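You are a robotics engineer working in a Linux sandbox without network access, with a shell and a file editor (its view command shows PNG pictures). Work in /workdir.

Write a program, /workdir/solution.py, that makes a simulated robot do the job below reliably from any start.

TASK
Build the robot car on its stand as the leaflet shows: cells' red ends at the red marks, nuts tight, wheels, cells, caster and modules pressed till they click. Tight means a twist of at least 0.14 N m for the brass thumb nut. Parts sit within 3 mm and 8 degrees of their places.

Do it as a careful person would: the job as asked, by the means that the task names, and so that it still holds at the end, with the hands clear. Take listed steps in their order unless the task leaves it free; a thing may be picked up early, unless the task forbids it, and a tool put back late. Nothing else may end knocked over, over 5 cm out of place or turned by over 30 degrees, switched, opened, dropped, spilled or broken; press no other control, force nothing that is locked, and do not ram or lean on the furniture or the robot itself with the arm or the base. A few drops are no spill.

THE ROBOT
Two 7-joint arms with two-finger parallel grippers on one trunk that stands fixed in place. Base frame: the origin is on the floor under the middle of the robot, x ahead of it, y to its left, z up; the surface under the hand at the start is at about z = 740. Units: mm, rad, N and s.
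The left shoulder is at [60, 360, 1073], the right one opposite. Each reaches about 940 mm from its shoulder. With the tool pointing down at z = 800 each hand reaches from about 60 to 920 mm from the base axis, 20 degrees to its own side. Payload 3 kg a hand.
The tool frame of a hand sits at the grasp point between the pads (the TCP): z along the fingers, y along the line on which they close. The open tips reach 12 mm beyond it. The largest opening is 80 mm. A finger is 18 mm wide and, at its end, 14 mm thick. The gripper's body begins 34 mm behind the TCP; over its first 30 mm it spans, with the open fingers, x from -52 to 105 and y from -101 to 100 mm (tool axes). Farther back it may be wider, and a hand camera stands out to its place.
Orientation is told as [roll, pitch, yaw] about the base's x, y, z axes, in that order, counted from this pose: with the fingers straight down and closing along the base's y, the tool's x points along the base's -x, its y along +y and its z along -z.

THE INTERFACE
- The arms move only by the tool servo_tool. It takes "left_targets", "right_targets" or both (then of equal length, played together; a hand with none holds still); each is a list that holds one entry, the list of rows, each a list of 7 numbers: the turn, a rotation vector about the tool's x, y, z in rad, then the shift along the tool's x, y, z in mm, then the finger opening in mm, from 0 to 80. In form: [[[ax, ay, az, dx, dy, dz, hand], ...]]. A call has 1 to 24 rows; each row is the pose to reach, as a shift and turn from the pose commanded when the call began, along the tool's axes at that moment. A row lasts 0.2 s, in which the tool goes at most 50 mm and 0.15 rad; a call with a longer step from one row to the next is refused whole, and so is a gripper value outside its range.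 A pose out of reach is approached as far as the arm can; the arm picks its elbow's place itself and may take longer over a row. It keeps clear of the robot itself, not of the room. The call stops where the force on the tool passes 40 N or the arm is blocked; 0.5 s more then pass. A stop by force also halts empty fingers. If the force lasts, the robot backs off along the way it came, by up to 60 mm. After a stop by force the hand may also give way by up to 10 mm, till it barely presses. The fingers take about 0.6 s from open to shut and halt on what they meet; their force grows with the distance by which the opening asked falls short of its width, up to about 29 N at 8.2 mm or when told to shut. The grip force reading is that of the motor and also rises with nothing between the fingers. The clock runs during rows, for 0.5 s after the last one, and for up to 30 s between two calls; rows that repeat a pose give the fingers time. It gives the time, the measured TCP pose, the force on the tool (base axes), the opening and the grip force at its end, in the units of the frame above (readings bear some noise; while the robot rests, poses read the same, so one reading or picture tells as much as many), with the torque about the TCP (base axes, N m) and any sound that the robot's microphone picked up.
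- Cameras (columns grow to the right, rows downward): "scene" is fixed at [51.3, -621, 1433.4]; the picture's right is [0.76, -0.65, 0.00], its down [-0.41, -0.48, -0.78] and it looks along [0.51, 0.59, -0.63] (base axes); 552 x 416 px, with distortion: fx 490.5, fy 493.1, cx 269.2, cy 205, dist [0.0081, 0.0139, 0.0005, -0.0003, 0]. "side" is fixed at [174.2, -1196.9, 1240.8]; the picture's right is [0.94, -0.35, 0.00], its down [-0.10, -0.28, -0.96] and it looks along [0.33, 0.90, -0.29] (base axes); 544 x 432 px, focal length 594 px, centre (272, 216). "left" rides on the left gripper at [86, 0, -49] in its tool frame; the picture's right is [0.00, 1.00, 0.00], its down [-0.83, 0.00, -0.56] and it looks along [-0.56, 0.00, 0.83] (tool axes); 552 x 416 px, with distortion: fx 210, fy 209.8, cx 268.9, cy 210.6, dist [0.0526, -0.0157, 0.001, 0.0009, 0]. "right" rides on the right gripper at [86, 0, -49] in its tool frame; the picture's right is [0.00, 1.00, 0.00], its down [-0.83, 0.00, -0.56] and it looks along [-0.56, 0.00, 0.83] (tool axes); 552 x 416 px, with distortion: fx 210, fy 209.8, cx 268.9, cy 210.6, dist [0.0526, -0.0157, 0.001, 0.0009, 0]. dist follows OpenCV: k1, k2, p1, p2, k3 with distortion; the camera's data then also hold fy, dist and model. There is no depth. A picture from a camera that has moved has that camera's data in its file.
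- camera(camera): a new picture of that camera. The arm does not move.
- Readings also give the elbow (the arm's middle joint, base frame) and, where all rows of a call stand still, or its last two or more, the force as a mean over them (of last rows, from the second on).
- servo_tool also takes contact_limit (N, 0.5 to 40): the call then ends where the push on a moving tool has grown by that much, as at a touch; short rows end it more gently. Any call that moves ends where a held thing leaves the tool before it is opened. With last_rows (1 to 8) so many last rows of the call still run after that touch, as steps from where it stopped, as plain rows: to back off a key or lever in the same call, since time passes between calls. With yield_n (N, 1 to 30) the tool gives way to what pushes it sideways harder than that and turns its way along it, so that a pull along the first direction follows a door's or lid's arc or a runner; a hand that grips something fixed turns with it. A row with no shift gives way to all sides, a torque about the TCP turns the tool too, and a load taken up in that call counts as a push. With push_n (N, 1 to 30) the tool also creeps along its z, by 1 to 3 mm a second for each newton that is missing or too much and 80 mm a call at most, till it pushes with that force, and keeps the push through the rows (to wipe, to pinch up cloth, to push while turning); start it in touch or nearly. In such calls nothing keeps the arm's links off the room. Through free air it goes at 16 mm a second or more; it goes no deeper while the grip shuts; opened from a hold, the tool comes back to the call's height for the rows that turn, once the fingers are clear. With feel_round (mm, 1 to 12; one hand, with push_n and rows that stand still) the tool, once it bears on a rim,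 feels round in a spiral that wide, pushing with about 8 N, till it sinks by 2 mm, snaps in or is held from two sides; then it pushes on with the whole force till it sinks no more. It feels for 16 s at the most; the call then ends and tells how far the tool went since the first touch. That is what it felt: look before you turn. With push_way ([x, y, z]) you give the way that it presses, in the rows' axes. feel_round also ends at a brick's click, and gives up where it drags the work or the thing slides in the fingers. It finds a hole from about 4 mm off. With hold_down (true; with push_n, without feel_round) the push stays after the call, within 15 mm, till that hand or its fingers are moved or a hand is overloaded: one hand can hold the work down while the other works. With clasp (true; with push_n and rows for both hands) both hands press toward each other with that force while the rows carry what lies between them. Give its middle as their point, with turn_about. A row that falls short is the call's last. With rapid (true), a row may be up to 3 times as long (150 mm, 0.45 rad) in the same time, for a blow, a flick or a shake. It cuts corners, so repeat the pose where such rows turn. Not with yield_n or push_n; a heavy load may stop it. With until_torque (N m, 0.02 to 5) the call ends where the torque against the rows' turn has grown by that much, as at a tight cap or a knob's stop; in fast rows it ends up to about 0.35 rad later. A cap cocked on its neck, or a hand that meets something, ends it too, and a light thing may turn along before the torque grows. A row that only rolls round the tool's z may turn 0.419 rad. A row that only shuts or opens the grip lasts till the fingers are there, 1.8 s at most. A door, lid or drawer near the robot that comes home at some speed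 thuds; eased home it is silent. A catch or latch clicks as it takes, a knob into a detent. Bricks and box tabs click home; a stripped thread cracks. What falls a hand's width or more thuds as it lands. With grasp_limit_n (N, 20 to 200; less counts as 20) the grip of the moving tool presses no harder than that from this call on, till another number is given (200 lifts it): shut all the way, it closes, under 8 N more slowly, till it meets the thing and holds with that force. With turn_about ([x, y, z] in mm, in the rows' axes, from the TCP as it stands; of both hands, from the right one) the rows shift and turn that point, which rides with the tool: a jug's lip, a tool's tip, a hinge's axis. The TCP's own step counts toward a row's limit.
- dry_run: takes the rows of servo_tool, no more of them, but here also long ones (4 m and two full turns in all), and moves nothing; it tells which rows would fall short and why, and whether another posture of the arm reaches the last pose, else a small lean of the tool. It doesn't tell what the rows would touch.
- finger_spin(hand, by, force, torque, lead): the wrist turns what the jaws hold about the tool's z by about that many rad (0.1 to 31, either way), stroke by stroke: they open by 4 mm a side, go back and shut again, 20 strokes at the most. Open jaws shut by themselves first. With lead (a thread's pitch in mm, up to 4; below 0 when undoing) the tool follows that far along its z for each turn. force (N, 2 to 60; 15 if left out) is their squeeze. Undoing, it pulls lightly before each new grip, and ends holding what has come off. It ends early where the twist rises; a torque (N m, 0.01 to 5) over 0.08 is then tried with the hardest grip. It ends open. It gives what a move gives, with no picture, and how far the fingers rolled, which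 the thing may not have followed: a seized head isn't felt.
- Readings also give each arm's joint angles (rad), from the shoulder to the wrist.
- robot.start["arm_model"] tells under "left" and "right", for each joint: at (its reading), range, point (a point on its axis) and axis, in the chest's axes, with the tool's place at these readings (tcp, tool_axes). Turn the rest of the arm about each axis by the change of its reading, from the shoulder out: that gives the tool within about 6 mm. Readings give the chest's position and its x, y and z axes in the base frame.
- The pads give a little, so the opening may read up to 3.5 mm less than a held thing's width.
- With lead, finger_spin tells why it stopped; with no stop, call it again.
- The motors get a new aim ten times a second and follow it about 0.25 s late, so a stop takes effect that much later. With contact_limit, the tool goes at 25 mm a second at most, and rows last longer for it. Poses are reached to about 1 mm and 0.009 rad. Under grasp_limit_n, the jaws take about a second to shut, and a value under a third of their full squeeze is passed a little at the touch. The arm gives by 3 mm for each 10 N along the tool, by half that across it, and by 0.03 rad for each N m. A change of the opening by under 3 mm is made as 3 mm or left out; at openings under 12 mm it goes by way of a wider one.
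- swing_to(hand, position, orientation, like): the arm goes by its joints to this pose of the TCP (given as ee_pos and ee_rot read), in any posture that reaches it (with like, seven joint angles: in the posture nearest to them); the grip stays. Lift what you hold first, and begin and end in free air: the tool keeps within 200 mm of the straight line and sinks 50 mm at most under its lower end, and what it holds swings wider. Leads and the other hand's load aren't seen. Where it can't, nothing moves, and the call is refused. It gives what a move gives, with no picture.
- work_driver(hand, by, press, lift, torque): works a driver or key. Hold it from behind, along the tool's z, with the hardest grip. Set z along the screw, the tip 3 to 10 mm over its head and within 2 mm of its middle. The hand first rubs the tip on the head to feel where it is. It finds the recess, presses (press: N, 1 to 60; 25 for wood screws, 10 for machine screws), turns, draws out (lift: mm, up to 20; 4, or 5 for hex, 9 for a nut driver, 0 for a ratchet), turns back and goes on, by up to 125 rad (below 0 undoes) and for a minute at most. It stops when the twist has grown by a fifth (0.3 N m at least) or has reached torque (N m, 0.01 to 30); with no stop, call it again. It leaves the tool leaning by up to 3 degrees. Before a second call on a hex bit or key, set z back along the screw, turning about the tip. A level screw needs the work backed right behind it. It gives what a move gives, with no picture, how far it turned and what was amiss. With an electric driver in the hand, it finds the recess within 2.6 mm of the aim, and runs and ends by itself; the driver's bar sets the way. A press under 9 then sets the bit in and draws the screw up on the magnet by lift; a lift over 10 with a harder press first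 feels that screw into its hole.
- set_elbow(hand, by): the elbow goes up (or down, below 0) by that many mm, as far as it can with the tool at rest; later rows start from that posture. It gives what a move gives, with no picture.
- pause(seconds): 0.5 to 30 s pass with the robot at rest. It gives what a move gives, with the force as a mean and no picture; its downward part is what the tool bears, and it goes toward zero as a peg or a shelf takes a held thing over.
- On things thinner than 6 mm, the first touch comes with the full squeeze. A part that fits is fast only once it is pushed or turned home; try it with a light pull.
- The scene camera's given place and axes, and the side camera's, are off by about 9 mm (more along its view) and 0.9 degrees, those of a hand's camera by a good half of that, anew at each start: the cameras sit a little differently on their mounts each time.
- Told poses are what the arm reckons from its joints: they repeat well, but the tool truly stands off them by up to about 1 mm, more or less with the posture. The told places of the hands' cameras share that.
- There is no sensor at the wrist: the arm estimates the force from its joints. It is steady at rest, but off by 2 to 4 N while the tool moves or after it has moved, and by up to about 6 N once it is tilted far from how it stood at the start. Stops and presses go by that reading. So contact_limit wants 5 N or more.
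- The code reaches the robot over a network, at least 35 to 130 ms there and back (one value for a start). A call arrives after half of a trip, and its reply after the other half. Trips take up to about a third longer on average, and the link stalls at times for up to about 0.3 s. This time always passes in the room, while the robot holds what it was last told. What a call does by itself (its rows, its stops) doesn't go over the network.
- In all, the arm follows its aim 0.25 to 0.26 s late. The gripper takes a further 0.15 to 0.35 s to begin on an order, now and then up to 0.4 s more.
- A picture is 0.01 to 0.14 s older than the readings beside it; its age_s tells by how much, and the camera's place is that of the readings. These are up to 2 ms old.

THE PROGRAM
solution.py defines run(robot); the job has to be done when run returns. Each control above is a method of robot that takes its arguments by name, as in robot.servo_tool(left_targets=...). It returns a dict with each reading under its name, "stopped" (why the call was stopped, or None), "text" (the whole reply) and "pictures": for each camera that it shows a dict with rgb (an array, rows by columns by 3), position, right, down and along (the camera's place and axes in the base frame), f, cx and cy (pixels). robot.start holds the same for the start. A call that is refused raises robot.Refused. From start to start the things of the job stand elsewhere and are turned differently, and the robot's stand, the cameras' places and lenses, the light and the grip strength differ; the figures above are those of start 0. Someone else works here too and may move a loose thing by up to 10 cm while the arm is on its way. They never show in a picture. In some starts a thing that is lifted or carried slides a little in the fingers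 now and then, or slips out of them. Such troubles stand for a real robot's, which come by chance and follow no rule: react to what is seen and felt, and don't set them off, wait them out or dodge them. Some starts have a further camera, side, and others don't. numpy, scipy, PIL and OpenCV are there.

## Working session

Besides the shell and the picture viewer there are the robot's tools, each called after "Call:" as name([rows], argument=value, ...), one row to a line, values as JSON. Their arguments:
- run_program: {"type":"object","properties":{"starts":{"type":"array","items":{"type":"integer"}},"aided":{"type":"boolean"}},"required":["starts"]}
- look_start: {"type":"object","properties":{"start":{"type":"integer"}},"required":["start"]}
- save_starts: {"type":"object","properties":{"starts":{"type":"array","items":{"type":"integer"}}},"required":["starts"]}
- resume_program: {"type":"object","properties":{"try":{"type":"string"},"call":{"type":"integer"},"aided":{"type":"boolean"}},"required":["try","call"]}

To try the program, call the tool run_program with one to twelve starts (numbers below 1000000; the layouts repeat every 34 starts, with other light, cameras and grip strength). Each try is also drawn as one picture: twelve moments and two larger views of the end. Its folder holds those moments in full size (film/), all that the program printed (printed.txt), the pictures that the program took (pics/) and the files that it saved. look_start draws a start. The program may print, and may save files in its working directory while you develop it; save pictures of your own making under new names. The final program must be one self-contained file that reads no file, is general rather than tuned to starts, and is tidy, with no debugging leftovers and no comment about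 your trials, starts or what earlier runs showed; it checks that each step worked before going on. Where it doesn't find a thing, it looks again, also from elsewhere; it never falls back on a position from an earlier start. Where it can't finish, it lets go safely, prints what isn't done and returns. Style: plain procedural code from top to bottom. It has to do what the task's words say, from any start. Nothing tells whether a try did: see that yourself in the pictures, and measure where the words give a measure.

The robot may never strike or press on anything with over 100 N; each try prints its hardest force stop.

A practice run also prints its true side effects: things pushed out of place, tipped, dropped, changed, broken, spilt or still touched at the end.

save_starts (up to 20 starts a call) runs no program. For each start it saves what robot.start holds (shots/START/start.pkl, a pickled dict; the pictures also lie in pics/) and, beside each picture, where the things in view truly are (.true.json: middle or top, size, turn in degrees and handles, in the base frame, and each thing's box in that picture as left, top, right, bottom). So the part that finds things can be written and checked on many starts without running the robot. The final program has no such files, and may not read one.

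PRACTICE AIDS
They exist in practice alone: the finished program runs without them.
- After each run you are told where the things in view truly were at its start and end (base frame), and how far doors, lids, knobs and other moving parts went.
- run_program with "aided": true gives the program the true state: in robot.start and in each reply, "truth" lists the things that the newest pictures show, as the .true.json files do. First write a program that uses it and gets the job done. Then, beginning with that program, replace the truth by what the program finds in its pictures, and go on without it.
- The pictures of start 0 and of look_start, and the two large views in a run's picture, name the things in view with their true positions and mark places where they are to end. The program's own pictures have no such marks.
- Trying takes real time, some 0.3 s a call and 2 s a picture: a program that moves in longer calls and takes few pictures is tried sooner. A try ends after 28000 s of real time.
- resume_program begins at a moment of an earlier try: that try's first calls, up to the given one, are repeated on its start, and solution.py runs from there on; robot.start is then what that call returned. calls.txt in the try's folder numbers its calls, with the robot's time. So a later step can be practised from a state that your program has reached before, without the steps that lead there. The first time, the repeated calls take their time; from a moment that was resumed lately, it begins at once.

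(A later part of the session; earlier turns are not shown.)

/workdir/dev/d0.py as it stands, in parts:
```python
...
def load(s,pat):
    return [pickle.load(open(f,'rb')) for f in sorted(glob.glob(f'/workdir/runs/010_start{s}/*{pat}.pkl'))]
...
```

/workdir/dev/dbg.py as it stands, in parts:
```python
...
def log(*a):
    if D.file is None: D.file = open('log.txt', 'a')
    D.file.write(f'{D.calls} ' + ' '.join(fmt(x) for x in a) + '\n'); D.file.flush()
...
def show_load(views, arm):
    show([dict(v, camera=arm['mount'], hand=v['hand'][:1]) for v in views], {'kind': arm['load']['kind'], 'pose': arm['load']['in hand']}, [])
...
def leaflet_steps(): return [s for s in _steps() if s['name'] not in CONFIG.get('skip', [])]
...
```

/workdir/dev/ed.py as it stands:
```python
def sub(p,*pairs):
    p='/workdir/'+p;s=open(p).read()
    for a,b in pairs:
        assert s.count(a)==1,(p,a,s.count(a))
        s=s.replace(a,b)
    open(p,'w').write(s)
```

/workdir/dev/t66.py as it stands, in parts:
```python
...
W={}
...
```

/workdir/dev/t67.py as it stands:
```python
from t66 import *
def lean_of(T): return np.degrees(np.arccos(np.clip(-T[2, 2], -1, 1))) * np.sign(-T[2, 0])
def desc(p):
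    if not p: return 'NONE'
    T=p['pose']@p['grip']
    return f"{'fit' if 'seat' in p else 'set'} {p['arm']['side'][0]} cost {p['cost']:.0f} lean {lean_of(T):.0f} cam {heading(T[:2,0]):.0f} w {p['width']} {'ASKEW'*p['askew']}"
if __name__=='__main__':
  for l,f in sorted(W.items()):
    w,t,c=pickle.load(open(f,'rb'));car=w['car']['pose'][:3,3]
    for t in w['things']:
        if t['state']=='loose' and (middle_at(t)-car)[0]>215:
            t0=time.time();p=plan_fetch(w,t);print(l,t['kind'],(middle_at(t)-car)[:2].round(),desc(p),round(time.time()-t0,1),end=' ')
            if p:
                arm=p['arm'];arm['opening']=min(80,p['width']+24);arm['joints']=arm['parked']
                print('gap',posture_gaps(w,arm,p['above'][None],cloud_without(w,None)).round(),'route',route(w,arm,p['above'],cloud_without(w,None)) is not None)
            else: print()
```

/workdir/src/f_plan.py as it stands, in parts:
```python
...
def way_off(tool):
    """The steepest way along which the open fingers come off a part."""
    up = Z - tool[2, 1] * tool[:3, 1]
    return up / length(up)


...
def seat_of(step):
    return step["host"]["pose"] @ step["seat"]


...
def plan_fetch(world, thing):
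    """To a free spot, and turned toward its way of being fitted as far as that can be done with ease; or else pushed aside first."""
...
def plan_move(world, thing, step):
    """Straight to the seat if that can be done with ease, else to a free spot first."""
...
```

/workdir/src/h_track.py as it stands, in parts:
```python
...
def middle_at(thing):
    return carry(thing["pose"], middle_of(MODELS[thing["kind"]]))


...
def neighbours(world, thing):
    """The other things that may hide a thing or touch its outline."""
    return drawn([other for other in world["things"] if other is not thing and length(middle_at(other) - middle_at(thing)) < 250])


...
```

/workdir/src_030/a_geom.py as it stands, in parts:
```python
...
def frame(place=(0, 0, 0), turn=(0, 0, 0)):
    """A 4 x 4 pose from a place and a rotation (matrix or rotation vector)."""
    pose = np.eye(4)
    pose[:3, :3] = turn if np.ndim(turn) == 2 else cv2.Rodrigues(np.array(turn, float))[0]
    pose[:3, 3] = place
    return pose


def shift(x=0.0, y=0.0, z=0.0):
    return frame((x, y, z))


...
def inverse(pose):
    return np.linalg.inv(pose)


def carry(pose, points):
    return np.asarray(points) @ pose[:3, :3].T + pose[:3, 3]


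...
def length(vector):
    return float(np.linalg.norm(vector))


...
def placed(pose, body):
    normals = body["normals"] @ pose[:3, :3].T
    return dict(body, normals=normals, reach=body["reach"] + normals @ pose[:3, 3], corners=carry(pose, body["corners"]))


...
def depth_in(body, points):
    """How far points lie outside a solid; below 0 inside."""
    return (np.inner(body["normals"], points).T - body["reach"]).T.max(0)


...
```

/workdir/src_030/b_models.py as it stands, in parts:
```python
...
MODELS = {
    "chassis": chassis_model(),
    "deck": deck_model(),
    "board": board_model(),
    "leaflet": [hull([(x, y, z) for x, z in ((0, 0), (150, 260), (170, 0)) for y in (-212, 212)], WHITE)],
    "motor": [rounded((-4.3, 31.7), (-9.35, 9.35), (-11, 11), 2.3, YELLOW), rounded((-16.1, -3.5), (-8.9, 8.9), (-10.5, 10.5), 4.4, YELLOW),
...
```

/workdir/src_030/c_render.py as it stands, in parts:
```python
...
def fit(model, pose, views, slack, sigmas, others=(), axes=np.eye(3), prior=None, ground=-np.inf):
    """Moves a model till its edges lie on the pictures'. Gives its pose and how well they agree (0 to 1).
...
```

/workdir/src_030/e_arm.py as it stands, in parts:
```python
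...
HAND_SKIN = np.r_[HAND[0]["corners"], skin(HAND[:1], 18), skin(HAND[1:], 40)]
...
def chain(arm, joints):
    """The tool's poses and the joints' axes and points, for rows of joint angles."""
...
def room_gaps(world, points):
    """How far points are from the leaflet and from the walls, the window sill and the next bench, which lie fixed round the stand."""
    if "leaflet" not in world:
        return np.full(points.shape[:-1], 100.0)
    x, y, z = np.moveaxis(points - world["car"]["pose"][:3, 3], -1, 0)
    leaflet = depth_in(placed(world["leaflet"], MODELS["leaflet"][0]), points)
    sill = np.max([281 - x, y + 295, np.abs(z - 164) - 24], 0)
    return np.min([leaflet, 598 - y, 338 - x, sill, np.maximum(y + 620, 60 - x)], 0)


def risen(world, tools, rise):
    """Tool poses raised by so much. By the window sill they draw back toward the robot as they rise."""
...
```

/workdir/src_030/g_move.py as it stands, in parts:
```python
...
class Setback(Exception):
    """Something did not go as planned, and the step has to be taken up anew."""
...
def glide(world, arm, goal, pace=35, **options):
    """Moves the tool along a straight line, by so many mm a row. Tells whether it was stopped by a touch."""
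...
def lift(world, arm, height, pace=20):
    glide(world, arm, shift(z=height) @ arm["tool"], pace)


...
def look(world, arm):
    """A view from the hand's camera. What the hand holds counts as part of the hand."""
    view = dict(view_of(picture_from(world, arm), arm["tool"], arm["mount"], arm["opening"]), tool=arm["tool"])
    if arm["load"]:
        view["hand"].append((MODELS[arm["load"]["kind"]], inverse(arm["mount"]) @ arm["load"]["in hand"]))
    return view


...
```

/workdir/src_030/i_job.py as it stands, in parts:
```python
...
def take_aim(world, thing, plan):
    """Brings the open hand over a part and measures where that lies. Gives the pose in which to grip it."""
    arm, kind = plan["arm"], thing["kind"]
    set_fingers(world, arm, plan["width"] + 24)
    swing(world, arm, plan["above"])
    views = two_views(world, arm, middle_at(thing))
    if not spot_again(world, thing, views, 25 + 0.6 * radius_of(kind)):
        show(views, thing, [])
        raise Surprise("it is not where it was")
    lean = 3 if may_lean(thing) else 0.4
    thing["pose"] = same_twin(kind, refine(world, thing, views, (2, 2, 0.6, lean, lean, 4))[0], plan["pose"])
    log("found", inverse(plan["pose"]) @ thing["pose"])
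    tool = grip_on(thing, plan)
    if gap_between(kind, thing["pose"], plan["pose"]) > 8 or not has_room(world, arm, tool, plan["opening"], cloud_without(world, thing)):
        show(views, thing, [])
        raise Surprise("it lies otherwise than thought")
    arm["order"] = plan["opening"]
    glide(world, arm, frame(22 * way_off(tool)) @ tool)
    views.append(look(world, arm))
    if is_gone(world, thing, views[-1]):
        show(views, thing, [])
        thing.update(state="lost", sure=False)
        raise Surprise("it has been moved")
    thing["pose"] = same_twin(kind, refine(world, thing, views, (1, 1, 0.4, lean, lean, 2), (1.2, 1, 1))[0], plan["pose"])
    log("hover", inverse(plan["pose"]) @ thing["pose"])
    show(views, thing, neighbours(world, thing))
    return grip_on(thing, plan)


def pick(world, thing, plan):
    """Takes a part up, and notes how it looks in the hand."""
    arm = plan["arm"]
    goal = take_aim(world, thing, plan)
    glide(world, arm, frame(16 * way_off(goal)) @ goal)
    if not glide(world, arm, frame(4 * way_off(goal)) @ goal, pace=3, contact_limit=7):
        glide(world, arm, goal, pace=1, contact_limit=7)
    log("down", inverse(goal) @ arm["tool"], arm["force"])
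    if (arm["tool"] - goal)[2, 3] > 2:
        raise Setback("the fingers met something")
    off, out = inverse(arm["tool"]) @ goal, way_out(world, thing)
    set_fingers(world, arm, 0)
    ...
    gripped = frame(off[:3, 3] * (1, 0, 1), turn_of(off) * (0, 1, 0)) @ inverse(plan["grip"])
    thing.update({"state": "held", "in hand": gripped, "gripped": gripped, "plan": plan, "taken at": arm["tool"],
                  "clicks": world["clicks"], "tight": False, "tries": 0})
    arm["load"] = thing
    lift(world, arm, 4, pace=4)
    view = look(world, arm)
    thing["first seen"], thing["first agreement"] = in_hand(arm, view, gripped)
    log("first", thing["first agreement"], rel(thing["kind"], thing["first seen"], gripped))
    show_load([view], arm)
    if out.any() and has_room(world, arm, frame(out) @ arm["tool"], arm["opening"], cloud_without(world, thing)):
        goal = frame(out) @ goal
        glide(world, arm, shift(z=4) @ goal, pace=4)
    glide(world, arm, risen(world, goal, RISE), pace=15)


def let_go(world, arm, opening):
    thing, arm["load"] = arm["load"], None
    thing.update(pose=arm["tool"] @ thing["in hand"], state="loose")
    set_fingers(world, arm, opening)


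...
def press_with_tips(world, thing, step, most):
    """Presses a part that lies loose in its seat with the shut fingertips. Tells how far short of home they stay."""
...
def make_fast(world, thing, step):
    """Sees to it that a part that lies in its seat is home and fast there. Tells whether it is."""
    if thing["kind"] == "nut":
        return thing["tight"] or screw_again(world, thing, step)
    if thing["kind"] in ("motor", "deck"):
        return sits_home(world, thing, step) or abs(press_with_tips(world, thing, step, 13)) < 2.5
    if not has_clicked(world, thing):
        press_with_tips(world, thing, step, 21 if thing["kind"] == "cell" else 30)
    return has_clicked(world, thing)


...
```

```bash
cd /workdir; sed -n 42,300p src/f_plan.py
```

```text
def hand_pose(point, closing, up, lean):
    """A tool pose with its pads on a point. It comes from above and leans about the closing line, camera down for a lean over 0."""
    down = closing * (up @ closing) - up
    down = down / length(down)
    return frame(point, np.c_[np.cross(closing, down), closing, down]) @ spin(Y, -lean) @ shift(z=-3.4)


def way_off(tool):
    """The steepest way along which the open fingers come off a part."""
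    up = Z - tool[2, 1] * tool[:3, 1]
    return up / length(up)


def pad_cover(kind, grip, width):
    """How far both pads reach down over a part in this grip."""
    x, y, z = carry(inverse(grip), SKINS[kind]).T
    return 12.3 - max(z[(np.abs(x) < 8) & (z > -6) & (side * y > 0.37 * width)].min(initial=99) for side in (1, -1))


def opening_for(kind, width, skew=0):
    """How far the fingers stand open as they come down round a part."""
    return min(80, width + (13 if kind == "caster" else 8) + skew // 3)


def narrowest(kind, plan):
    """The least width that a part may have between the fingers. One that is taken askew may turn there."""
    return min(width for _, _, width in HOLDS[kind]) if plan["askew"] else plan["width"]


def lowest_tip(tool, up, opening):
    return (carry(tool, tip_corners(opening)) @ up).min()


def twins(kind, pose, rolls=(0,)):
    """The poses in which a part looks the same. Those of a round part offer a level grip, or one rolled by so many degrees."""
    if kind not in ROUND:
        return [pose @ spin(Z, turn) for turn in range(0, 360, SYMMETRY.get(kind, 360))]
    axis, closing, up = ROUND[kind], GRIPS[kind][0], pose[2, :3]
    if abs(up @ axis) > 0.9:
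        return [pose @ spin(axis, turn) for turn in range(0, 360, 15)]
    level = np.degrees(np.arctan2(-up @ closing, up @ np.cross(axis, closing)))
    poses = [pose @ spin(axis, level + half + roll) for roll in rolls for half in (0, 180)]
    return [pose for pose in poses if kind != "cell" or pose[2, 2] > 0]


def floor_at(world, kind, place):
    """The height of what a part at this place would rest on."""
    if kind == "deck" and "board" not in world:
        return TABLE + 18
    on_board = "board" in world and depth_in(placed(world["board"]["pose"], MODELS["board"][0]), np.r_[place[:2], TABLE + 3]) < 0
    return TABLE + (0 if not on_board else 18 if kind == "deck" else 6)


def ranked_poses(world, arm, tools, openings, cloud, extra=0.0, back=None, rise=RISE):
    """Goes through the tool poses that can be reached with room to spare, the cheap ones first: (cost, index, the posture above)."""
    tools = np.array(tools).reshape(-1, 4, 4)
    openings, extra = (np.broadcast_to(values, len(tools)) for values in (openings, extra))
    for pose in world["shunned"]:
        extra = extra + 6 * ((np.linalg.norm(tools[:, :3, 3] - pose[:3, 3], axis=1) < 12) & ((tools * pose)[:, :3, :3].sum((1, 2)) > 2.99))
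    least = extra + 4 * ramp(wrist_reach(arm, tools), 740, LONGEST)
    queue = [k for k in np.flatnonzero(wrist_reach(arm, tools) < LONGEST) if table_gaps(tools[k:k + 1], openings[k]) >= 1]
    queue.sort(key=lambda k: least[k])
    ready = []
    while queue or ready:
        batch = {}
        while queue and len(batch) < 10 and not (ready and ready[0][0] < least[queue[0]] + 1):
            k = queue.pop(0)
            gap = np.inf
            ways = [25 * Z] + [15 * way_off(tools[k])] * int(abs(tools[k, 2, 1]) > 0.15) if back is None else [back, back + 25 * Z]
            for tool in [frame(way) @ tools[k] for way in (0 * Z, *ways)] + [risen(world, tools[k], share * rise) for share in (0.7, 1)]:
                gap = min(gap, hand_gap(world, tool, openings[k], cloud)) if gap >= 1 else gap
            if gap >= 1:
                batch[k] = extra[k] + 6 * ramp(gap, 4, 1) + ramp(gap, 15, 4)
        if batch:
            found = zip(batch, *postures(world, arm, tools[list(batch)], cloud, rise))
            ready += [(batch[k] + cost, k, joints) for k, cost, joints in found if cost < np.inf]
            ready.sort(key=lambda option: option[0])
        elif ready:
            yield ready.pop(0)


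def best_pose(*arguments, **options):
    return next(ranked_poses(*arguments, **options), (np.inf, None, None))


def seat_of(step):
    return step["host"]["pose"] @ step["seat"]


def cloud_without(world, thing):
    return cloud_of([other for other in world["things"] if other is not thing and other["state"] not in ("held", "lost")])


def car_cloud(world):
    return cloud_of([thing for thing in world["things"] if thing["state"] == "fitted"])


def on_car(world, thing):
    """Whether a part lies on the car or against it."""
    return bool(cKDTree(car_cloud(world)).query(cloud_of([thing])[1::3], distance_upper_bound=5)[0].min() < 4)


def fitting_grips(step):
    """The tool poses, in the part's axes, by which it can be put into its seat; each with its cost."""
    closing, width, height, places, leans = GRIPS[step["kind"]]
    up = (-step["way"] @ seat_of(step)[:3, :3]).round()
    signs = (1,) if step["kind"] in ROUND and step["kind"] != "cell" else (1, -1)
    for (k, (x, level)), group, sign in itertools.product(enumerate(places), leans, signs):
        for lean in group:
            grip = hand_pose((x, 0, height), sign * closing, up, lean)
            yield frame(up * (level - lowest_tip(grip, up, width))) @ grip, 0.25 * abs(lean - group[0]) + k


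def seat_options(world, step, arm, grip, cloud):
    """The best way for a hand to stand at the seat: (cost, the seat's twin in its host's axes, posture)."""
    kind = step["kind"]
    seats = twins(kind, seat_of(step), step.get("rolls", (0,)))
    tools = [frame(-step["way"] * step["short"]) @ twin @ grip for twin in seats]
    back = -step["way"] * (step["depth"] + 10) if step["way"][2] == 0 else None
    cost, k, joints = best_pose(world, arm, tools, GRIPS[kind][1] + 4, cloud, 6 * np.abs([tool[2, 1] for tool in tools]), back)
    return cost, None if k is None else inverse(step["host"]["pose"]) @ seats[k], joints


def plan_fitting(world, thing, step):
    """The best way to take a part from where it lies straight to its seat, or None."""
    kind, best = thing["kind"], {"cost": np.inf}
    cloud, without, width = cloud_without(world, None), cloud_without(world, thing), GRIPS[thing["kind"]][1]
    poses = twins(kind, thing["pose"]) if kind in ROUND else [thing["pose"]]
    options = [(pose, grip, cost + 30 * abs((pose @ grip)[2, 1])) for grip, cost in fitting_grips(step) for pose in poses]
    for arm in world["arms"].values():
        tried = set()
        for take, k, above in ranked_poses(world, arm, [pose @ grip for pose, grip, _ in options], opening_for(kind, width), cloud,
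                                           np.array([cost for _, _, cost in options])):
            pose, grip, _ = options[k]
            if take >= best["cost"] - 1:
                break
            if id(grip) not in tried:
                tried.add(id(grip))
                put, seat, over = seat_options(world, step, arm, grip, without)
                if take + put < best["cost"]:
                    best = {"cost": take + put, "arm": arm, "pose": pose, "grip": grip, "width": width, "askew": False,
                            "opening": opening_for(kind, width), "above": above, "seat": seat, "over": over}
    return best if "arm" in best else None


def free_spots(world, thing):
    """Clear places on the robot's side of the car, with the cost of each. A part that has been moved about goes to a new one."""
    car, moves = world["car"]["pose"][:2, 3], thing["spots"]
    grid = np.array([(x, y) for x in np.arange(max(400, car[0] - 340), car[0] - 100, 15) for y in np.arange(-420, 421, 15)])
    room = cKDTree(cloud_without(world, thing)[::4, :2]).query(grid)[0] - radius_of(thing["kind"])
    costs = 12 * ramp(room, 110, 25) + 8 * ramp(np.linalg.norm(grid - car + (40, 0), axis=1), 220, 160)
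    costs += np.abs(grid - (470, np.clip(thing["pose"][1, 3], -80, 80))).sum(1) / 50 + 6 * ramp(np.abs(grid[:, 1]), 200, 400)
    costs += sum(8 * ramp(np.linalg.norm(grid - spot, axis=1), 150, 50) for spot in moves) * (len(moves) > 1)
    spots = []
    for k in np.argsort(costs):
        if len(spots) < 6 and room[k] > 25 and all(length(grid[k] - other) > 60 for other, _ in spots):
            spots.append((grid[k], costs[k] - costs.min()))
    return spots


def standing_goal(kind, rest, grip, opening):
    """A pose on the table near to a way of resting, in which a hand with this grip clears the table; and how far it is tipped."""
    rests = [twin for twin in twins(kind, rest)[:4] if abs((twin @ grip)[2, 1]) < 0.35 and (twin @ grip)[2, 2] < 0]
    for tilt, twin in itertools.product((0, 3, -3, 6, -6, 9, -9, 12, -12), rests):
        goal = resting(kind, spin((twin @ grip)[:3, 1], tilt) @ twin, (0, 0), 0, TABLE)
        if table_gaps((shift(z=0.5) @ goal @ grip)[None], opening)[0] >= 1.2:
            return goal, abs(tilt)
    return None, None


def spot_options(world, arm, grip, opening, goal, spots, cloud):
    """The best spot and heading at which to put a part down: (cost, its pose there, posture)."""
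    goals = [shift(*spot) @ spin(Z, yaw) @ goal for spot, _ in spots for yaw in range(0, 360, 30)]
    tools = [shift(z=0.6) @ place @ grip for place in goals]
    cost, k, over = best_pose(world, arm, tools, opening, cloud, np.repeat([cost for _, cost in spots], 12))
    return cost, None if k is None else goals[k], over


def holding_grips(world, thing, rest):
    """The ways to take hold of a part so that it can be put down to rest in a given way.

    With no way given it is put down as it lay, and then the hand may also come askew.
    """
    kind, heights = thing["kind"], cloud_of([thing])[1:, 2]
    levels = [floor_at(world, kind, middle_at(thing)) + 1.5, heights.min() + 1.5]
    levels += [heights.min() + share * np.ptp(heights) for share in (0.33, 0.46)] + [heights.max() - 6] * on_car(world, thing)
    upright = kind in ROUND and abs(thing["pose"][2, :3] @ ROUND[kind]) > 0.9
    yaws = range(-48, 49, 12) if kind not in ROUND else (0,) if upright else range(-36, 37, 12)
    skews = [(0, 0)] if rest is not None else list(itertools.product(yaws, (0, 8, -8, 15, -15)))
    signs = (1,) if upright else (1, -1)
    for pose in twins(kind, thing["pose"]) if kind in ROUND else [thing["pose"]]:
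        for (k, (point, closing, width)), sign, (yaw, roll) in itertools.product(enumerate(HOLDS[kind]), signs, skews):
            line, opening = sign * pose[:3, :3] @ closing, opening_for(kind, width, abs(yaw) + abs(roll))
            if abs(line[2]) > 0.75 or abs(roll) * width > 400 or abs(yaw) * width > 1300:
                continue
            line = (spin(Z, yaw) @ spin(np.cross(line, Z), roll))[:3, :3] @ line
            for lean in HOLD_LEANS:
                tool = hand_pose(carry(pose, point), line, Z, lean)
                for higher, lift in enumerate(np.unique(np.maximum(0, levels - lowest_tip(tool, Z, opening)).round())):
                    grip = inverse(pose) @ shift(z=lift) @ tool
                    cover = pad_cover(kind, grip, width) if higher or roll else np.inf
                    if cover < 2:
                        break
                    goal, tilt = (resting(kind, pose, (0, 0), 0, TABLE), 0) if rest is None else standing_goal(kind, rest, grip, opening)
                    if goal is not None:
                        cost = 0.04 * abs(lean) + 0.5 * tilt + 0.2 * abs(yaw) + 0.4 * abs(roll) + 0.7 * k + 6 * abs(line[2])
                        yield {"cost": cost + 2 * higher + 10 * ramp(cover, 6.5, 2), "pose": pose, "grip": grip, "width": width,
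                               "opening": opening, "askew": bool(yaw or roll), "goal": goal}


def plan_setting(world, thing, rest):
    """The best way to put a part down on a free spot so that it rests in a given way, or None."""
    options, best = list(holding_grips(world, thing, rest)), {"cost": np.inf}
    cloud, without, spots = cloud_without(world, None), cloud_without(world, thing), free_spots(world, thing)
    tools = [option["pose"] @ option["grip"] for option in options]
    openings, costs = (np.array([option[key] for option in options]) for key in ("opening", "cost"))
    for arm in world["arms"].values():
        for take, k, above in itertools.islice(ranked_poses(world, arm, tools, openings, cloud, costs), 6):
            if take >= best["cost"] - 2:
                break
            put, goal, over = spot_options(world, arm, options[k]["grip"], openings[k], options[k]["goal"], spots, without)
            if take + put < best["cost"]:
                best = dict(options[k], cost=take + put, arm=arm, above=above, goal=goal, over=over)
    return best if "arm" in best else None


def sweeping_tools(world, thing, way):
    """Poses of the open hand, rolled so that one fingertip stands low behind a part and can push it along a way with its back."""
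    middle, points = middle_at(thing), cloud_of([thing])[1:]
    behind, level = middle + way * ((points - middle) @ way).min(), floor_at(world, thing["kind"], middle) + 2.5
    for yaw, roll, sign, lean in itertools.product((0, 10, -10, 20, -20), (22, 27), (1, -1), (0, 10, 15, 18, 21, 24, 28, -15, -40)):
        line = spin(Z, yaw)[:3, :3] @ way * np.cos(np.radians(roll)) - Z * np.sin(np.radians(roll))
        tool = hand_pose(np.zeros(3), sign * line, Z, lean)
        tool = shift(*(behind - carry(tool, (0, sign * 54, 9)))[:2], level - lowest_tip(tool, Z, 80)) @ tool
        starts = (frame(-back * way) @ tool for back in (7, 10, 14))
        yield from itertools.islice((start for start in starts if hand_gap(world, start, 80, points) > 2.5), 1)


def sweep_options(world, thing, sweep):
    """For each arm that can push a part aside by a given shift: (cost, the tool's pose at the start, posture above, arm)."""
    cloud, points, shares = cloud_without(world, thing), cloud_of([thing])[1::3], np.linspace(1, 0.2, 7)
    passed = np.concatenate([points + share * sweep for share in shares])
    if min(cKDTree(cloud).query(passed)[0].min(), room_gaps(world, passed).min()) < 4:
        return
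    tools = list(sweeping_tools(world, thing, sweep / length(sweep)))
    for arm in world["arms"].values():
        for cost, k, above in ranked_poses(world, arm, tools, 80, cloud):
            path = [frame(share * sweep) @ tools[k] for share in shares]
            clear = all(hand_gap(world, tool, 80, cloud) > 1.5 for tool in path)
            if clear and postures(world, arm, path[0][None], cloud, RISE)[0][0] < np.inf:
                yield cost, tools[k], above, arm
                break


def plan_sweep(world, thing):
    """The best way to push a part that can hardly be gripped to where it can be, or None. Its cost is mostly that of the grip to come."""
    plans = []
```

```bash
cd /workdir/dev; export OMP_NUM_THREADS=1 OPENBLAS_NUM_THREADS=1; cat t69.py | head -40; python - <<'E'
from sv import *
w,t,c=pickle.load(open('/workdir/runs/030_start95/world_0722.pk','rb'))
arm=w['arms']['right'];car=w['car']['pose'][:3,3]
th=next(t for t in w['things'] if t['kind']=='controller')
step=dict(next(s for s in leaflet_steps() if s['name']=='controller'),host=w['done']['deck'])
p=plan_move(w,th,step)
tool=frame((-1.2,-1.8,0))@p['pose']@p['grip'];top=chain(arm,p['above'][None])[0][0];print(tool[:3,3],top[:3,3],p['cost'])
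for T in np.linspace(top,shift(z=22)@tool,9):
    o=carry(T,HAND_SKIN);g=room_gaps(w,o);k=g.argmin();print(T[:3,3],g[k].round(1),HAND_SKIN[k],o[k]-car)
E
```

```text
from t67 import *
if sys.argv[1]!='src':
    for f in sorted(glob.glob(f'/workdir/{sys.argv[1]}/*.py')): exec(compile(open(f).read(),f,'exec'))
    def log(*a): pass
R={}
for l,f in sorted(W.items()):
    w,t,c=pickle.load(open(f,'rb'));car=w['car']['pose'][:3,3]
    for i,t in enumerate(w['things']):
        if t['state']=='loose':
            t0=time.time();p=plan_fetch(w,t);R[l,i,t['kind']]=(desc(p),round(time.time()-t0,1),p and round((p['pose']@p['grip'])[2,3]),(middle_at(t)-car)[:2].round())
pickle.dump(R,open(f'reg_{sys.argv[1]}.pkl','wb'))
[ 935.35 -446.91  755.6 ] [ 876.45 -445.07  815.63] 8.547787974570713
[ 876.45 -445.07  815.63] 40.0 [ 98.1   -7.34 -54.34] [ 240.97 -382.26  153.99]
[ 883.81 -445.3   810.87] 32.7 [ 98.1   -7.34 -54.34] [ 248.33 -382.49  149.24]
[ 891.17 -445.53  806.12] 25.3 [ 98.1   -7.34 -54.34] [ 255.69 -382.72  144.49]
[ 898.54 -445.76  801.37] 17.9 [ 98.1   -7.34 -54.34] [ 263.06 -382.95  139.74]
[ 905.9  -445.99  796.62] 10.6 [ 98.1   -7.34 -54.34] [ 270.42 -383.18  134.98]
[ 913.26 -446.22  791.86] 9.8 [ 98.1   -7.34 -54.34] [ 277.78 -383.4   130.23]
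[ 920.62 -446.45  787.11] 7.7 [ 96.51  -6.13 -71.48] [ 273.31 -380.32  137.59]
[ 927.99 -446.68  782.36] 7.2 [ 96.51  -6.13 -71.48] [ 280.67 -380.55  132.83]
[ 935.35 -446.91  777.6 ] 11.9 [ 96.51   6.13 -71.48] [ 283.59 -392.21  128.08]
```

```bash
cd /workdir/dev; export OMP_NUM_THREADS=1 OPENBLAS_NUM_THREADS=1; cat t66.py | head -12; cat t67.py | head -12; cat > t81.py <<'E'
from t67 import *
G=plan_fetch.__globals__
old=G['room_gaps']
def make(dx,dz):
    def room_gaps(world, points):
        if "leaflet" not in world:
            return np.full(points.shape[:-1], 100.0)
        x, y, z = np.moveaxis(points - world["car"]["pose"][:3, 3], -1, 0)
        leaflet = depth_in(placed(world["leaflet"], MODELS["leaflet"][0]), points)
        sill = np.max([281-dx - x, y + 295, np.abs(z - 164) - 24-dz], 0)
        return np.min([leaflet, 598 - y, 338 - x, sill, np.maximum(y + 620, 60 - x)], 0)
    return room_gaps
for l,f in sorted(W.items()):
    w,t,c=pickle.load(open(f,'rb'));car=w['car']['pose'][:3,3]
    for i,t in enumerate(w['things']):
        m=middle_at(t)-car
        if t['state']=='loose' and m[0]>150 and m[1]<-200:
            out=[]
            for d in ((0,0),(9,9)):
                G['room_gaps']=make(*d);out.append(desc(plan_fetch(w,t)))
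            print(l,t['kind'],m[:2].round(),out)
E
python t81.py
```

```text
from sv import *
import re
W={}
for run in sorted(glob.glob('/workdir/runs/02[3-8]_start*')):
    f=sorted(glob.glob(run+'/world_*.pk'))
    if f and int(f[0][-7:-3])<60: W[int(run.split('start')[1])%34]=f[0]
if __name__=='__main__':
    print(len(W))
    for l,f in sorted(W.items()):
        w,t,c=pickle.load(open(f,'rb'));car=w['car']['pose'][:3,3]
        print(l,f[14:25],car[:2].round(),[(t['kind'],*map(int,(middle_at(t)-car)[:2])) for t in w['things'] if t['state']=='loose' and (middle_at(t)-car)[0]>170])
from t66 import *
def lean_of(T): return np.degrees(np.arccos(np.clip(-T[2, 2], -1, 1))) * np.sign(-T[2, 0])
def desc(p):
    if not p: return 'NONE'
    T=p['pose']@p['grip']
    return f"{'fit' if 'seat' in p else 'set'} {p['arm']['side'][0]} cost {p['cost']:.0f} lean {lean_of(T):.0f} cam {heading(T[:2,0]):.0f} w {p['width']} {'ASKEW'*p['askew']}"
if __name__=='__main__':
  for l,f in sorted(W.items()):
    w,t,c=pickle.load(open(f,'rb'));car=w['car']['pose'][:3,3]
    for t in w['things']:
        if t['state']=='loose' and (middle_at(t)-car)[0]>215:
            t0=time.time();p=plan_fetch(w,t);print(l,t['kind'],(middle_at(t)-car)[:2].round(),desc(p),round(time.time()-t0,1),end=' ')
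0 lamp [ 195. -304.] ['set r cost 3 lean 16 cam -162 w 20.9 ', 'set r cost 3 lean 16 cam -162 w 20.9 ']
0 radio [ 188. -248.] ['set r cost 2 lean 27 cam -173 w 18 ', 'set r cost 2 lean 27 cam -173 w 18 ']
4 driver [ 249. -277.] ['set r cost 9 lean 32 cam -157 w 21.7 ', 'set r cost 9 lean 32 cam -157 w 21.7 ']
4 radio [ 167. -306.] ['set r cost 2 lean 13 cam -115 w 18 ', 'set r cost 2 lean 13 cam -115 w 18 ']
6 radio [ 254. -290.] ['set r cost 18 lean -49 cam 36 w 18 ASKEW', 'set r cost 18 lean -49 cam 36 w 18 ASKEW']
6 buzzer [ 200. -297.] ['set r cost 9 lean -30 cam 69 w 19 ASKEW', 'set r cost 10 lean -46 cam 69 w 19 ASKEW']
7 radio [ 179. -311.] ['set r cost 3 lean 27 cam -115 w 18 ', 'set r cost 3 lean 27 cam -115 w 18 ']
8 radio [ 195. -322.] ['set r cost 13 lean -46 cam 46 w 18 ASKEW', 'set r cost 13 lean -46 cam 46 w 18 ASKEW']
9 radio [ 181. -257.] ['set r cost 10 lean -40 cam 6 w 32.8 ', 'set r cost 10 lean -40 cam 6 w 32.8 ']
10 sonar [ 180. -304.] ['set r cost 4 lean 30 cam -178 w 44.9 ', 'set r cost 4 lean 30 cam -178 w 44.9 ']
10 radio [ 150. -427.] ['set r cost 2 lean 10 cam -153 w 18 ', 'set r cost 2 lean 10 cam -153 w 18 ']
11 servo [ 161. -307.] ['set r cost 2 lean 13 cam -126 w 31 ', 'set r cost 2 lean 13 cam -126 w 31 ']
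11 radio [ 218. -424.] ['set r cost 8 lean 31 cam 171 w 32.8 ', 'set r cost 8 lean 31 cam 171 w 32.8 ']
15 radio [ 168. -322.] ['set r cost 3 lean -0 cam 91 w 18 ', 'set r cost 6 lean -12 cam 2 w 32.8 ']
17 lamp [ 245. -314.] ['set r cost 6 lean 32 cam -159 w 17.3 ', 'set r cost 6 lean 32 cam -159 w 17.3 ']
18 radio [ 182. -386.] ['set r cost 8 lean 33 cam 174 w 32.8 ', 'set r cost 8 lean 33 cam 174 w 32.8 ']
19 radio [ 197. -275.] ['set r cost 15 lean -40 cam 5 w 18 ASKEW', 'set r cost 15 lean -40 cam 5 w 18 ASKEW']
22 sonar [ 199. -327.] ['set r cost 4 lean 27 cam -134 w 28.9 ', 'set r cost 4 lean 27 cam -134 w 28.9 ']
25 radio [ 157. -234.] ['set r cost 12 lean -51 cam 24 w 18 ', 'set r cost 12 lean -51 cam 24 w 18 ']
26 lamp [ 174. -253.] ['set r cost 4 lean 20 cam -154 w 20.9 ', 'set r cost 4 lean 20 cam -154 w 20.9 ']
27 controller [ 258. -372.] ['set r cost 8 lean -40 cam -21 w 52.6 ', 'set r cost 21 lean -51 cam -9 w 52.6 ASKEW']
28 controller [ 191. -372.] ['set r cost 3 lean 16 cam -153 w 66.6 ', 'set r cost 3 lean 16 cam -153 w 66.6 ']
29 servo [ 174. -427.] ['set r cost 4 lean 32 cam -156 w 31 ', 'set r cost 4 lean 32 cam -156 w 31 ']
29 radio [ 202. -323.] ['set r cost 11 lean 33 cam -147 w 32.8 ', 'set r cost 11 lean 33 cam -147 w 32.8 ']
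33 lamp [ 234. -322.] ['set r cost 4 lean -40 cam 0 w 17.3 ', 'set r cost 4 lean -40 cam 0 w 17.3 ']
33 radio [ 204. -282.] ['set r cost 7 lean 32 cam -158 w 18 ', 'set r cost 7 lean 32 cam -158 w 18 ']
33 buzzer [ 191. -381.] ['set r cost 6 lean 32 cam 122 w 13.6 ', 'set r cost 6 lean 32 cam 122 w 13.6 ']
```

```bash
cd /workdir/dev; export OMP_NUM_THREADS=1 OPENBLAS_NUM_THREADS=1; python - <<'E'
from ed import sub
sub('src/e_arm.py',('sill = np.max([281 - x, y + 295, np.abs(z - 164) - 24], 0)','sill = np.max([276 - x, y + 295, np.abs(z - 164) - 29], 0)'))
sub('src/f_plan.py',('''            for tool in [frame(way) @ tools[k] for way in (0 * Z, *ways)] + [risen(world, tools[k], share * rise) for share in (0.7, 1)]:
''','''            path, top = [frame(way) @ tools[k] for way in (0 * Z, *ways)], risen(world, tools[k], rise)
            for tool in path + [top] + [0.6 * path[1] + 0.4 * top] * bool((top - tools[k])[0, 3] < -5) + [0.3 * path[0] + 0.7 * top]:
'''))
sub('src/i_job.py',('''    glide(world, arm, frame(22 * way_off(tool)) @ tool)
''','''    if glide(world, arm, frame(22 * way_off(tool)) @ tool, contact_limit=12):
        raise Setback("the hand met something")
'''),('''press_with_tips(world, thing, step, 21 if thing["kind"] == "cell" else 30)''','''press_with_tips(world, thing, step, 21 if thing["kind"] == "cell" and thing["tries"] < 2 else 30)'''))
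E
python - <<'E'
from t67 import *
for l,f in sorted(W.items()):
    w,t,c=pickle.load(open(f,'rb'));car=w['car']['pose'][:3,3]
    for i,t in enumerate(w['things']):
        m=middle_at(t)-car
        if t['state']=='loose' and m[0]>190 and m[1]<-200:
            print(l,t['kind'],m[:2].round(),desc(plan_fetch(w,t)))
w,t,c=pickle.load(open('/workdir/runs/030_start95/world_0722.pk','rb'))
th=next(t for t in w['things'] if t['kind']=='controller');print(desc(plan_fetch(w,th)))
E
```

```text
0 lamp [ 195. -304.] set r cost 3 lean 16 cam -162 w 20.9 
4 driver [ 249. -277.] set r cost 9 lean 32 cam -157 w 21.7 
6 radio [ 254. -290.] set r cost 18 lean -49 cam 36 w 18 ASKEW
6 buzzer [ 200. -297.] set r cost 10 lean -40 cam 69 w 19 ASKEW
8 radio [ 195. -322.] set r cost 13 lean -46 cam 46 w 18 ASKEW
11 radio [ 218. -424.] set r cost 8 lean 31 cam 171 w 32.8 
17 lamp [ 245. -314.] set r cost 6 lean 32 cam -159 w 17.3 
19 radio [ 197. -275.] set r cost 15 lean -40 cam 5 w 18 ASKEW
22 sonar [ 199. -327.] set r cost 4 lean 27 cam -134 w 28.9 
27 controller [ 258. -372.] set r cost 12 lean -51 cam -21 w 52.6 
28 controller [ 191. -372.] set r cost 3 lean 16 cam -153 w 66.6 
29 radio [ 202. -323.] set r cost 11 lean 33 cam -147 w 32.8 
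33 lamp [ 234. -322.] set r cost 4 lean -40 cam 0 w 17.3 
33 radio [ 204. -282.] set r cost 7 lean 32 cam -158 w 18 
33 buzzer [ 191. -381.] set r cost 6 lean 32 cam 122 w 13.6 
set r cost 12 lean -51 cam -21 w 52.6 
```

```bash
cd /workdir/dev; export OMP_NUM_THREADS=1 OPENBLAS_NUM_THREADS=1; python - <<'E'
from ed import sub
sub('src/f_plan.py',('''            path, top = [frame(way) @ tools[k] for way in (0 * Z, *ways)], risen(world, tools[k], rise)
            for tool in path + [top] + [0.6 * path[1] + 0.4 * top] * bool((top - tools[k])[0, 3] < -5) + [0.3 * path[0] + 0.7 * top]:
''','''            top = risen(world, tools[k], rise)
            for tool in [frame(way) @ tools[k] for way in (0 * Z, *ways)] + [(shift(z=22) @ tools[k] + top) / 2, top]:
'''))
E
python - <<'E'
from t67 import *
for l,f in sorted(W.items()):
    w,t,c=pickle.load(open(f,'rb'));car=w['car']['pose'][:3,3]
    for i,t in enumerate(w['things']):
        m=middle_at(t)-car
        if t['state']=='loose' and m[0]>230 and m[1]<-200:
            print(l,t['kind'],m[:2].round(),desc(plan_fetch(w,t)))
w,t,c=pickle.load(open('/workdir/runs/030_start95/world_0722.pk','rb'))
th=next(t for t in w['things'] if t['kind']=='controller');print(desc(plan_fetch(w,th)))
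E
cd ..; sed -n 300,342p src/f_plan.py; sed -n 378,402p src/f_plan.py
```

```text
4 driver [ 249. -277.] set r cost 9 lean 32 cam -157 w 21.7 
6 radio [ 254. -290.] set r cost 18 lean -49 cam 36 w 18 ASKEW
17 lamp [ 245. -314.] set r cost 6 lean 32 cam -159 w 17.3 
27 controller [ 258. -372.] set r cost 12 lean -51 cam -21 w 52.6 
33 lamp [ 234. -322.] set r cost 4 lean -40 cam 0 w 17.3 
set r cost 12 lean -51 cam -21 w 52.6 
    """The best way to push a part that can hardly be gripped to where it can be, or None. Its cost is mostly that of the grip to come."""
    plans = []
    for turn, far in itertools.product((90, 135, 180, 225, 270), (50, 75)):
        sweep = far * spin(Z, turn)[:3, 0]
        for cost, tool, above, arm in sorted(sweep_options(world, thing, sweep), key=lambda option: option[0])[:1]:
            moved = dict(thing, pose=frame(sweep * (1 - 7 / far)) @ thing["pose"])
            then = plan_setting(dict(world, things=[moved if other is thing else other for other in world["things"]]), moved, None)
            plans.append({"cost": 0.2 * cost + far / 25 + (then["cost"] if then else 40), "arm": arm, "above": above,
                          "pose": thing["pose"], "grip": inverse(thing["pose"]) @ tool, "width": 80, "opening": 80, "askew": True,
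                          "sweep": sweep, "goal": moved["pose"]})
    return min(plans, key=lambda plan: plan["cost"], default=None)


def better_rests(thing):
    """The ways of resting that leave a part no farther from the one it is fitted from, the nearest first."""
    kind, home = thing["kind"], thing.get("home", thing["pose"] if thing["kind"] == "motor" else HOMES.get(thing["kind"], LEVEL))
    rests = [rest for rest, _, _ in KINDS[kind][1] if tilt_between(kind, rest, home) < tilt_between(kind, thing["pose"], home) + 12]
    return sorted(rests, key=lambda rest: tilt_between(kind, rest, home) + 0.1 * tilt_between(kind, rest, thing["pose"]))


def plan_fetch(world, thing):
    """To a free spot, and turned toward its way of being fitted as far as that can be done with ease; or else pushed aside first."""
    best = None
    for rest in better_rests(thing) + [None]:
        setting = plan_setting(world, thing, rest)
        if setting and (not best or setting["cost"] < best["cost"] - 8):
            best = setting
        if best and best["cost"] < 14:
            break
    sweep = None if best and best["cost"] < 20 else plan_sweep(world, thing)
    return sweep if sweep and (not best or sweep["cost"] < best["cost"]) else best


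def plan_move(world, thing, step):
    """Straight to the seat if that can be done with ease, else to a free spot first."""
    if on_car(world, thing):
        return plan_fetch(world, thing) or plan_fitting(world, thing, step)
    fitting = plan_fitting(world, thing, step)
    if fitting and fitting["cost"] < 16 + 8 * len(thing["spots"]):
        return fitting
    setting = plan_fetch(world, thing)
    return setting if setting and (not fitting or setting["cost"] < fitting["cost"] - 4) else fitting



def in_the_way(world, step):
    """The loose things that lie where a part has to pass on its way into its seat."""
    seats = [frame(-step["way"] * back) @ seat_of(step) for back in (0, step["depth"] + 5)]
    swept = cKDTree(np.concatenate([carry(seat, SKINS[step["kind"]]) for seat in seats]))
    return [thing for thing in world["things"] if thing["state"] == "loose" and swept.query(cloud_of([thing]))[0].min() < 2.5]


def shut_in_later(world, steps):
    """The loose parts that could not be reached any more once the car has grown, or that lie in the way of others."""
    future, parts, early = dict(world, things=list(world["things"])), {"chassis": world["car"]}, []
    for step in steps:
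        step = dict(step, host=parts[step["host"]])
        early += in_the_way(future, step)
        thing = next_part(future, step)
        if thing and length(middle_at(thing) - middle_at(world["car"])) < 230 and step["host"] is not world["car"]:
            plan = plan_move(future, thing, step)
            if plan is None or plan["cost"] > 15 or plan["askew"] or way_out(future, thing).any():
                early.append(thing)
        parts[step["name"]] = {"kind": step["kind"], "pose": seat_of(step), "state": "fitted"}
        left = [other for other in future["things"] if all(other is not gone for gone in [thing, *early])]
        future["things"] = left + [parts[step["name"]]]
    return early
```

```bash
cd /workdir/dev; export OMP_NUM_THREADS=1 OPENBLAS_NUM_THREADS=1; python - <<'E'
from ed import sub
sub('src/i_job.py',('''def pick(world, thing, plan):
    """Takes a part up, and notes how it looks in the hand."""
    arm = plan["arm"]
''','''def check_free(world, arm):
    """Lifts a part a little out of its seat, and lets it go again if the car comes along with it."""
    base, start = world["done"].get("deck", world["car"]), arm["load"]["taken at"]
    lift(world, arm, 6, pace=3)
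    view = look(world, arm)
    stayed, rose = (fit(MODELS[base["kind"]], pose, [view], (1, 1, 1, 1, 1, 1), (2, 1.5, 1, 1), neighbours(world, base))[1]
                    for pose in (base["pose"], arm["tool"] @ inverse(start) @ base["pose"]))
    log("free", stayed, rose)
    if rose > max(0.4, stayed + 0.1):
        glide(world, arm, start, pace=2, contact_limit=7)
        let_go(world, arm, arm["load"]["plan"]["opening"])
        raise Setback("it is stuck in its seat")


def pick(world, thing, plan):
    """Takes a part up, and notes how it looks in the hand."""
    arm, pressed = plan["arm"], thing["tries"] > 0
'''),('''    show_load([view], arm)
    if out.any() and''','''    show_load([view], arm)
    if pressed:
        check_free(world, arm)
    if out.any() and'''))
E
cd ..; python - <<'E'
import json
hack="""
t=min((x for x in world['things'] if x['kind']=='cell'),key=lambda x:length(x['pose'][:2,3]-(783,-6)))
a=world['arms']['left']; a['order']=80; t['tries']=2
t['seen before']=(a,a['joints'],[look(world,a)],seat_of(step))
"""
json.dump({"until":"right cell","resume":["hack84"],"final_look":0,"real":1500,"hack":hack},open('dev/config.json','w'))
E
./mk.sh >/dev/null
```

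```text
(no output)
```

Call:
resume_program(try="030_start84", call=332)

```text
start 84: the program ran to its end; ended at 846 s after 124 calls; force stops 0; side effects: none; picture: runs/032_start84/film.png
truly, at the start (base frame, mm): gear motor middle [711.0, 398.0, 751.0], turned 13.0 degrees; gear motor middle [574.0, -117.0, 751.0], turned 26.0 degrees; upper deck middle [781.0, 163.0, 762.0], turned -94.0 degrees; lithium cell middle [588.0, 369.0, 749.0], turned -141.0 degrees; lithium cell middle [585.0, 224.0, 749.0], turned 133.0 degrees; ball caster middle [805.0, 372.0, 754.0], turned -62.0 degrees; car wheel middle [880.0, 411.0, 750.0], turned -73.0 degrees; car wheel middle [807.0, -157.0, 750.0], turned -15.0 degrees; brass thumb nut middle [879.0, -145.0, 747.0], turned -16.0 degrees; brass thumb nut middle [740.0, -210.0, 747.0], turned -151.0 degrees; car controller middle [826.0, -362.0, 747.0], turned 125.0 degrees; steering servo middle [700.0, -156.0, 747.0], turned 101.0 degrees; headlamp middle [723.0, -457.0, 746.0], turned 26.0 degrees; headlamp middle [899.0, -264.0, 746.0], turned -78.0 degrees; car buzzer middle [781.0, -233.0, 747.0], turned -10.0 degrees; radio module middle [847.0, -256.0, 744.0], turned -117.0 degrees
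truly, at the end (base frame, mm): gear motor middle [711.0, 398.0, 751.0], turned 13.0 degrees; gear motor middle [574.0, -117.0, 751.0], turned 26.0 degrees; upper deck middle [781.0, 163.0, 762.0], turned -94.0 degrees; lithium cell middle [588.0, 369.0, 749.0], turned -141.0 degrees; lithium cell middle [783.0, -8.0, 778.0], turned -91.0 degrees; ball caster middle [689.0, -21.0, 769.0], turned -134.0 degrees; car wheel middle [880.0, 411.0, 750.0], turned -73.0 degrees; car wheel middle [807.0, -157.0, 750.0], turned -15.0 degrees; brass thumb nut middle [879.0, -145.0, 747.0], turned -16.0 degrees; brass thumb nut middle [740.0, -210.0, 747.0], turned -151.0 degrees; car controller middle [826.0, -362.0, 747.0], turned 125.0 degrees; steering servo middle [700.0, -156.0, 747.0], turned 101.0 degrees; headlamp middle [723.0, -457.0, 746.0], turned 26.0 degrees; headlamp middle [899.0, -264.0, 746.0], turned -78.0 degrees; car buzzer middle [781.0, -233.0, 747.0], turned -10.0 degrees; radio module middle [847.0, -256.0, 744.0], turned -117.0 degrees
```

```bash
cd /workdir; cat runs/032_start84/log.txt | cut -c1-150
```

```text
0 resumed /workdir/runs/hack84/world_0332.pk 371.00
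332 === left cell t=629 cpu=0 real=1
333 PLAN set left  lean 16>23 w 17.8 cost 6 (783.4 -6.2 780.1) (466.1 15.1 749.0)
340 near 0.96
340 found [-0.1 -0.2 0.0 | -0.0 0.1 -0.1]
342 there 0.75 1.00
342 hover [-0.1 -0.1 0.1 | 0.0 0.3 -0.2]
342 show 1
345 down [-0.0 -0.2 0.1 | -0.1 0.2 -0.2] (-0.8 -1.3 1.0)
346 shut 16.60 17.80 [-0.1 -0.3 0.0 | -0.1 0.2 -0.2] (-0.7 -0.9 1.3)
348 first 0.60 [1.1 -0.1 -0.2 | 0.1 0.1 0.3]
348 show 2
350 free 0.22 0.22
356 load 0.62 px 0.66 [0.2 0.1 0.1 | -0.1 -0.6 -0.2] tight [0.0 0.0 0.2 | 0.1 -0.4 0.2]
358 set (0.2 -0.2 13.7) (-1.8 -0.6 1.3)
362 laid [466.2 14.9 762.7 | 0.1 0.1 150.0]
362 find cell 0.81
362 rests [464.5 15.7 762.8 | -11.2 0.4 150.3] loose True
362 show 3
362 PLAN fit right  lean 1>-7 w 17.8 cost 8 (464.5 15.7 762.8) (783.6 -6.9 775.7)
371 base 0.36 [-0.6 -0.9 -0.5 | 0.2 0.2 -1.0] (775.7 -20.3 765.8)
378 find cell 0.84
378 found [-2.5 -0.5 -1.0 | -0.0 6.2 -0.4]
380 there 0.82 1.00
380 hover [-2.4 -0.2 -1.1 | -0.0 5.5 -0.1]
380 show 4
383 down [-0.3 -0.3 -0.2 | -0.1 0.1 0.0] (-0.4 2.8 -1.2)
384 shut 16.80 17.80 [-0.4 -0.3 -0.3 | -0.1 0.1 0.0] (-0.4 2.6 -0.9)
386 first 0.69 [-0.2 0.0 0.1 | -0.0 -0.1 0.2]
386 show 5
390 load 0.66 px 0.42 [0.1 -0.2 0.1 | -0.0 0.2 0.0] tight [0.0 -0.2 0.1 | -0.0 0.1 0.2]
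390 show 6
392 base 0.33 [0.2 0.0 0.8 | 0.1 0.1 0.1] (775.9 -20.3 766.6)
392 show 7
395 aim [0.3 0.3 0.7 | -0.3 0.1 0.0] (-0.7 1.1 -0.5)
396 in (0.5 0.1 9.4) (-0.1 1.2 0.2)
399 peck (-1.0 0.4 6.9) (4.6 2.0 3.3)
408 touch (0.6 0.7 7.8) (0.8 0.9 -1.4)
409   press 5 (0.2 0.2 -0.4) (0.5 1.0 5.8) 0.00
410   press 9 (0.3 0.3 -0.5) (-0.2 0.5 8.7) 0.00
411   press 13 (0.4 0.4 -0.6) (-0.1 0.6 12.7) 0.00
412   press 17 (0.5 0.5 -0.7) (0.0 1.0 16.5) 0.00
413   press 21 (0.8 0.6 -0.9) (-2.7 1.1 21.1) 0.00
414   eased (-0.2 -0.2 -0.5) (1.8 1.4 1.2)
415   rub (3.3 1.3 6.8) (-3.5 0.2 9.4)
416   rub (0.2 0.8 7.0) (5.7 0.6 8.5)
417   rub (0.5 1.0 6.9) (-1.5 -0.3 9.0)
418   press 5 (0.0 0.0 0.1) (-0.2 0.4 6.1) 0.00
419   press 9 (0.1 0.1 0.0) (-1.3 -0.1 9.0) 0.00
420   press 13 (0.1 0.3 0.0) (-2.6 -1.0 12.4) 0.00
421   press 17 (0.3 0.4 0.0) (-4.5 -0.2 18.2) 0.00
422   press 21 (0.6 0.5 -0.1) (-3.5 0.6 21.4) 0.00
423   eased (-0.8 -0.7 0.5) (0.7 1.0 1.4)
423 pressed 7.38
436 change 0.68 [782.6 -8.0 782.0 | -21.7 8.0 -0.3]
436 show 8
442 find cell 0.22
442 among 0.95
442 show 9
448 touch (0.4 0.6 10.0) (-0.4 -1.5 0.2)
449   press 5 (0.5 0.0 0.0) (0.0 -1.2 5.5) 0.00
450   press 9 (0.6 0.1 -0.4) (-2.3 -2.2 10.2) 0.00
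451   press 13 (0.6 0.2 -0.5) (-0.7 -1.1 12.4) 0.00
452   press 17 (0.7 0.2 -0.7) (0.1 -0.7 16.5) 0.00
453 SOUND heard: snap
453   press 21 (-0.5 -0.4 -8.4) (-4.3 -2.5 20.9) 0.00
454   eased (-1.1 -0.4 -8.1) (0.2 -0.4 0.8)
454 pressed 1.92
456 DONE left cell
456 === right cell t=846 cpu=23 real=367
456 END t=846 cpu=23 real=367
```

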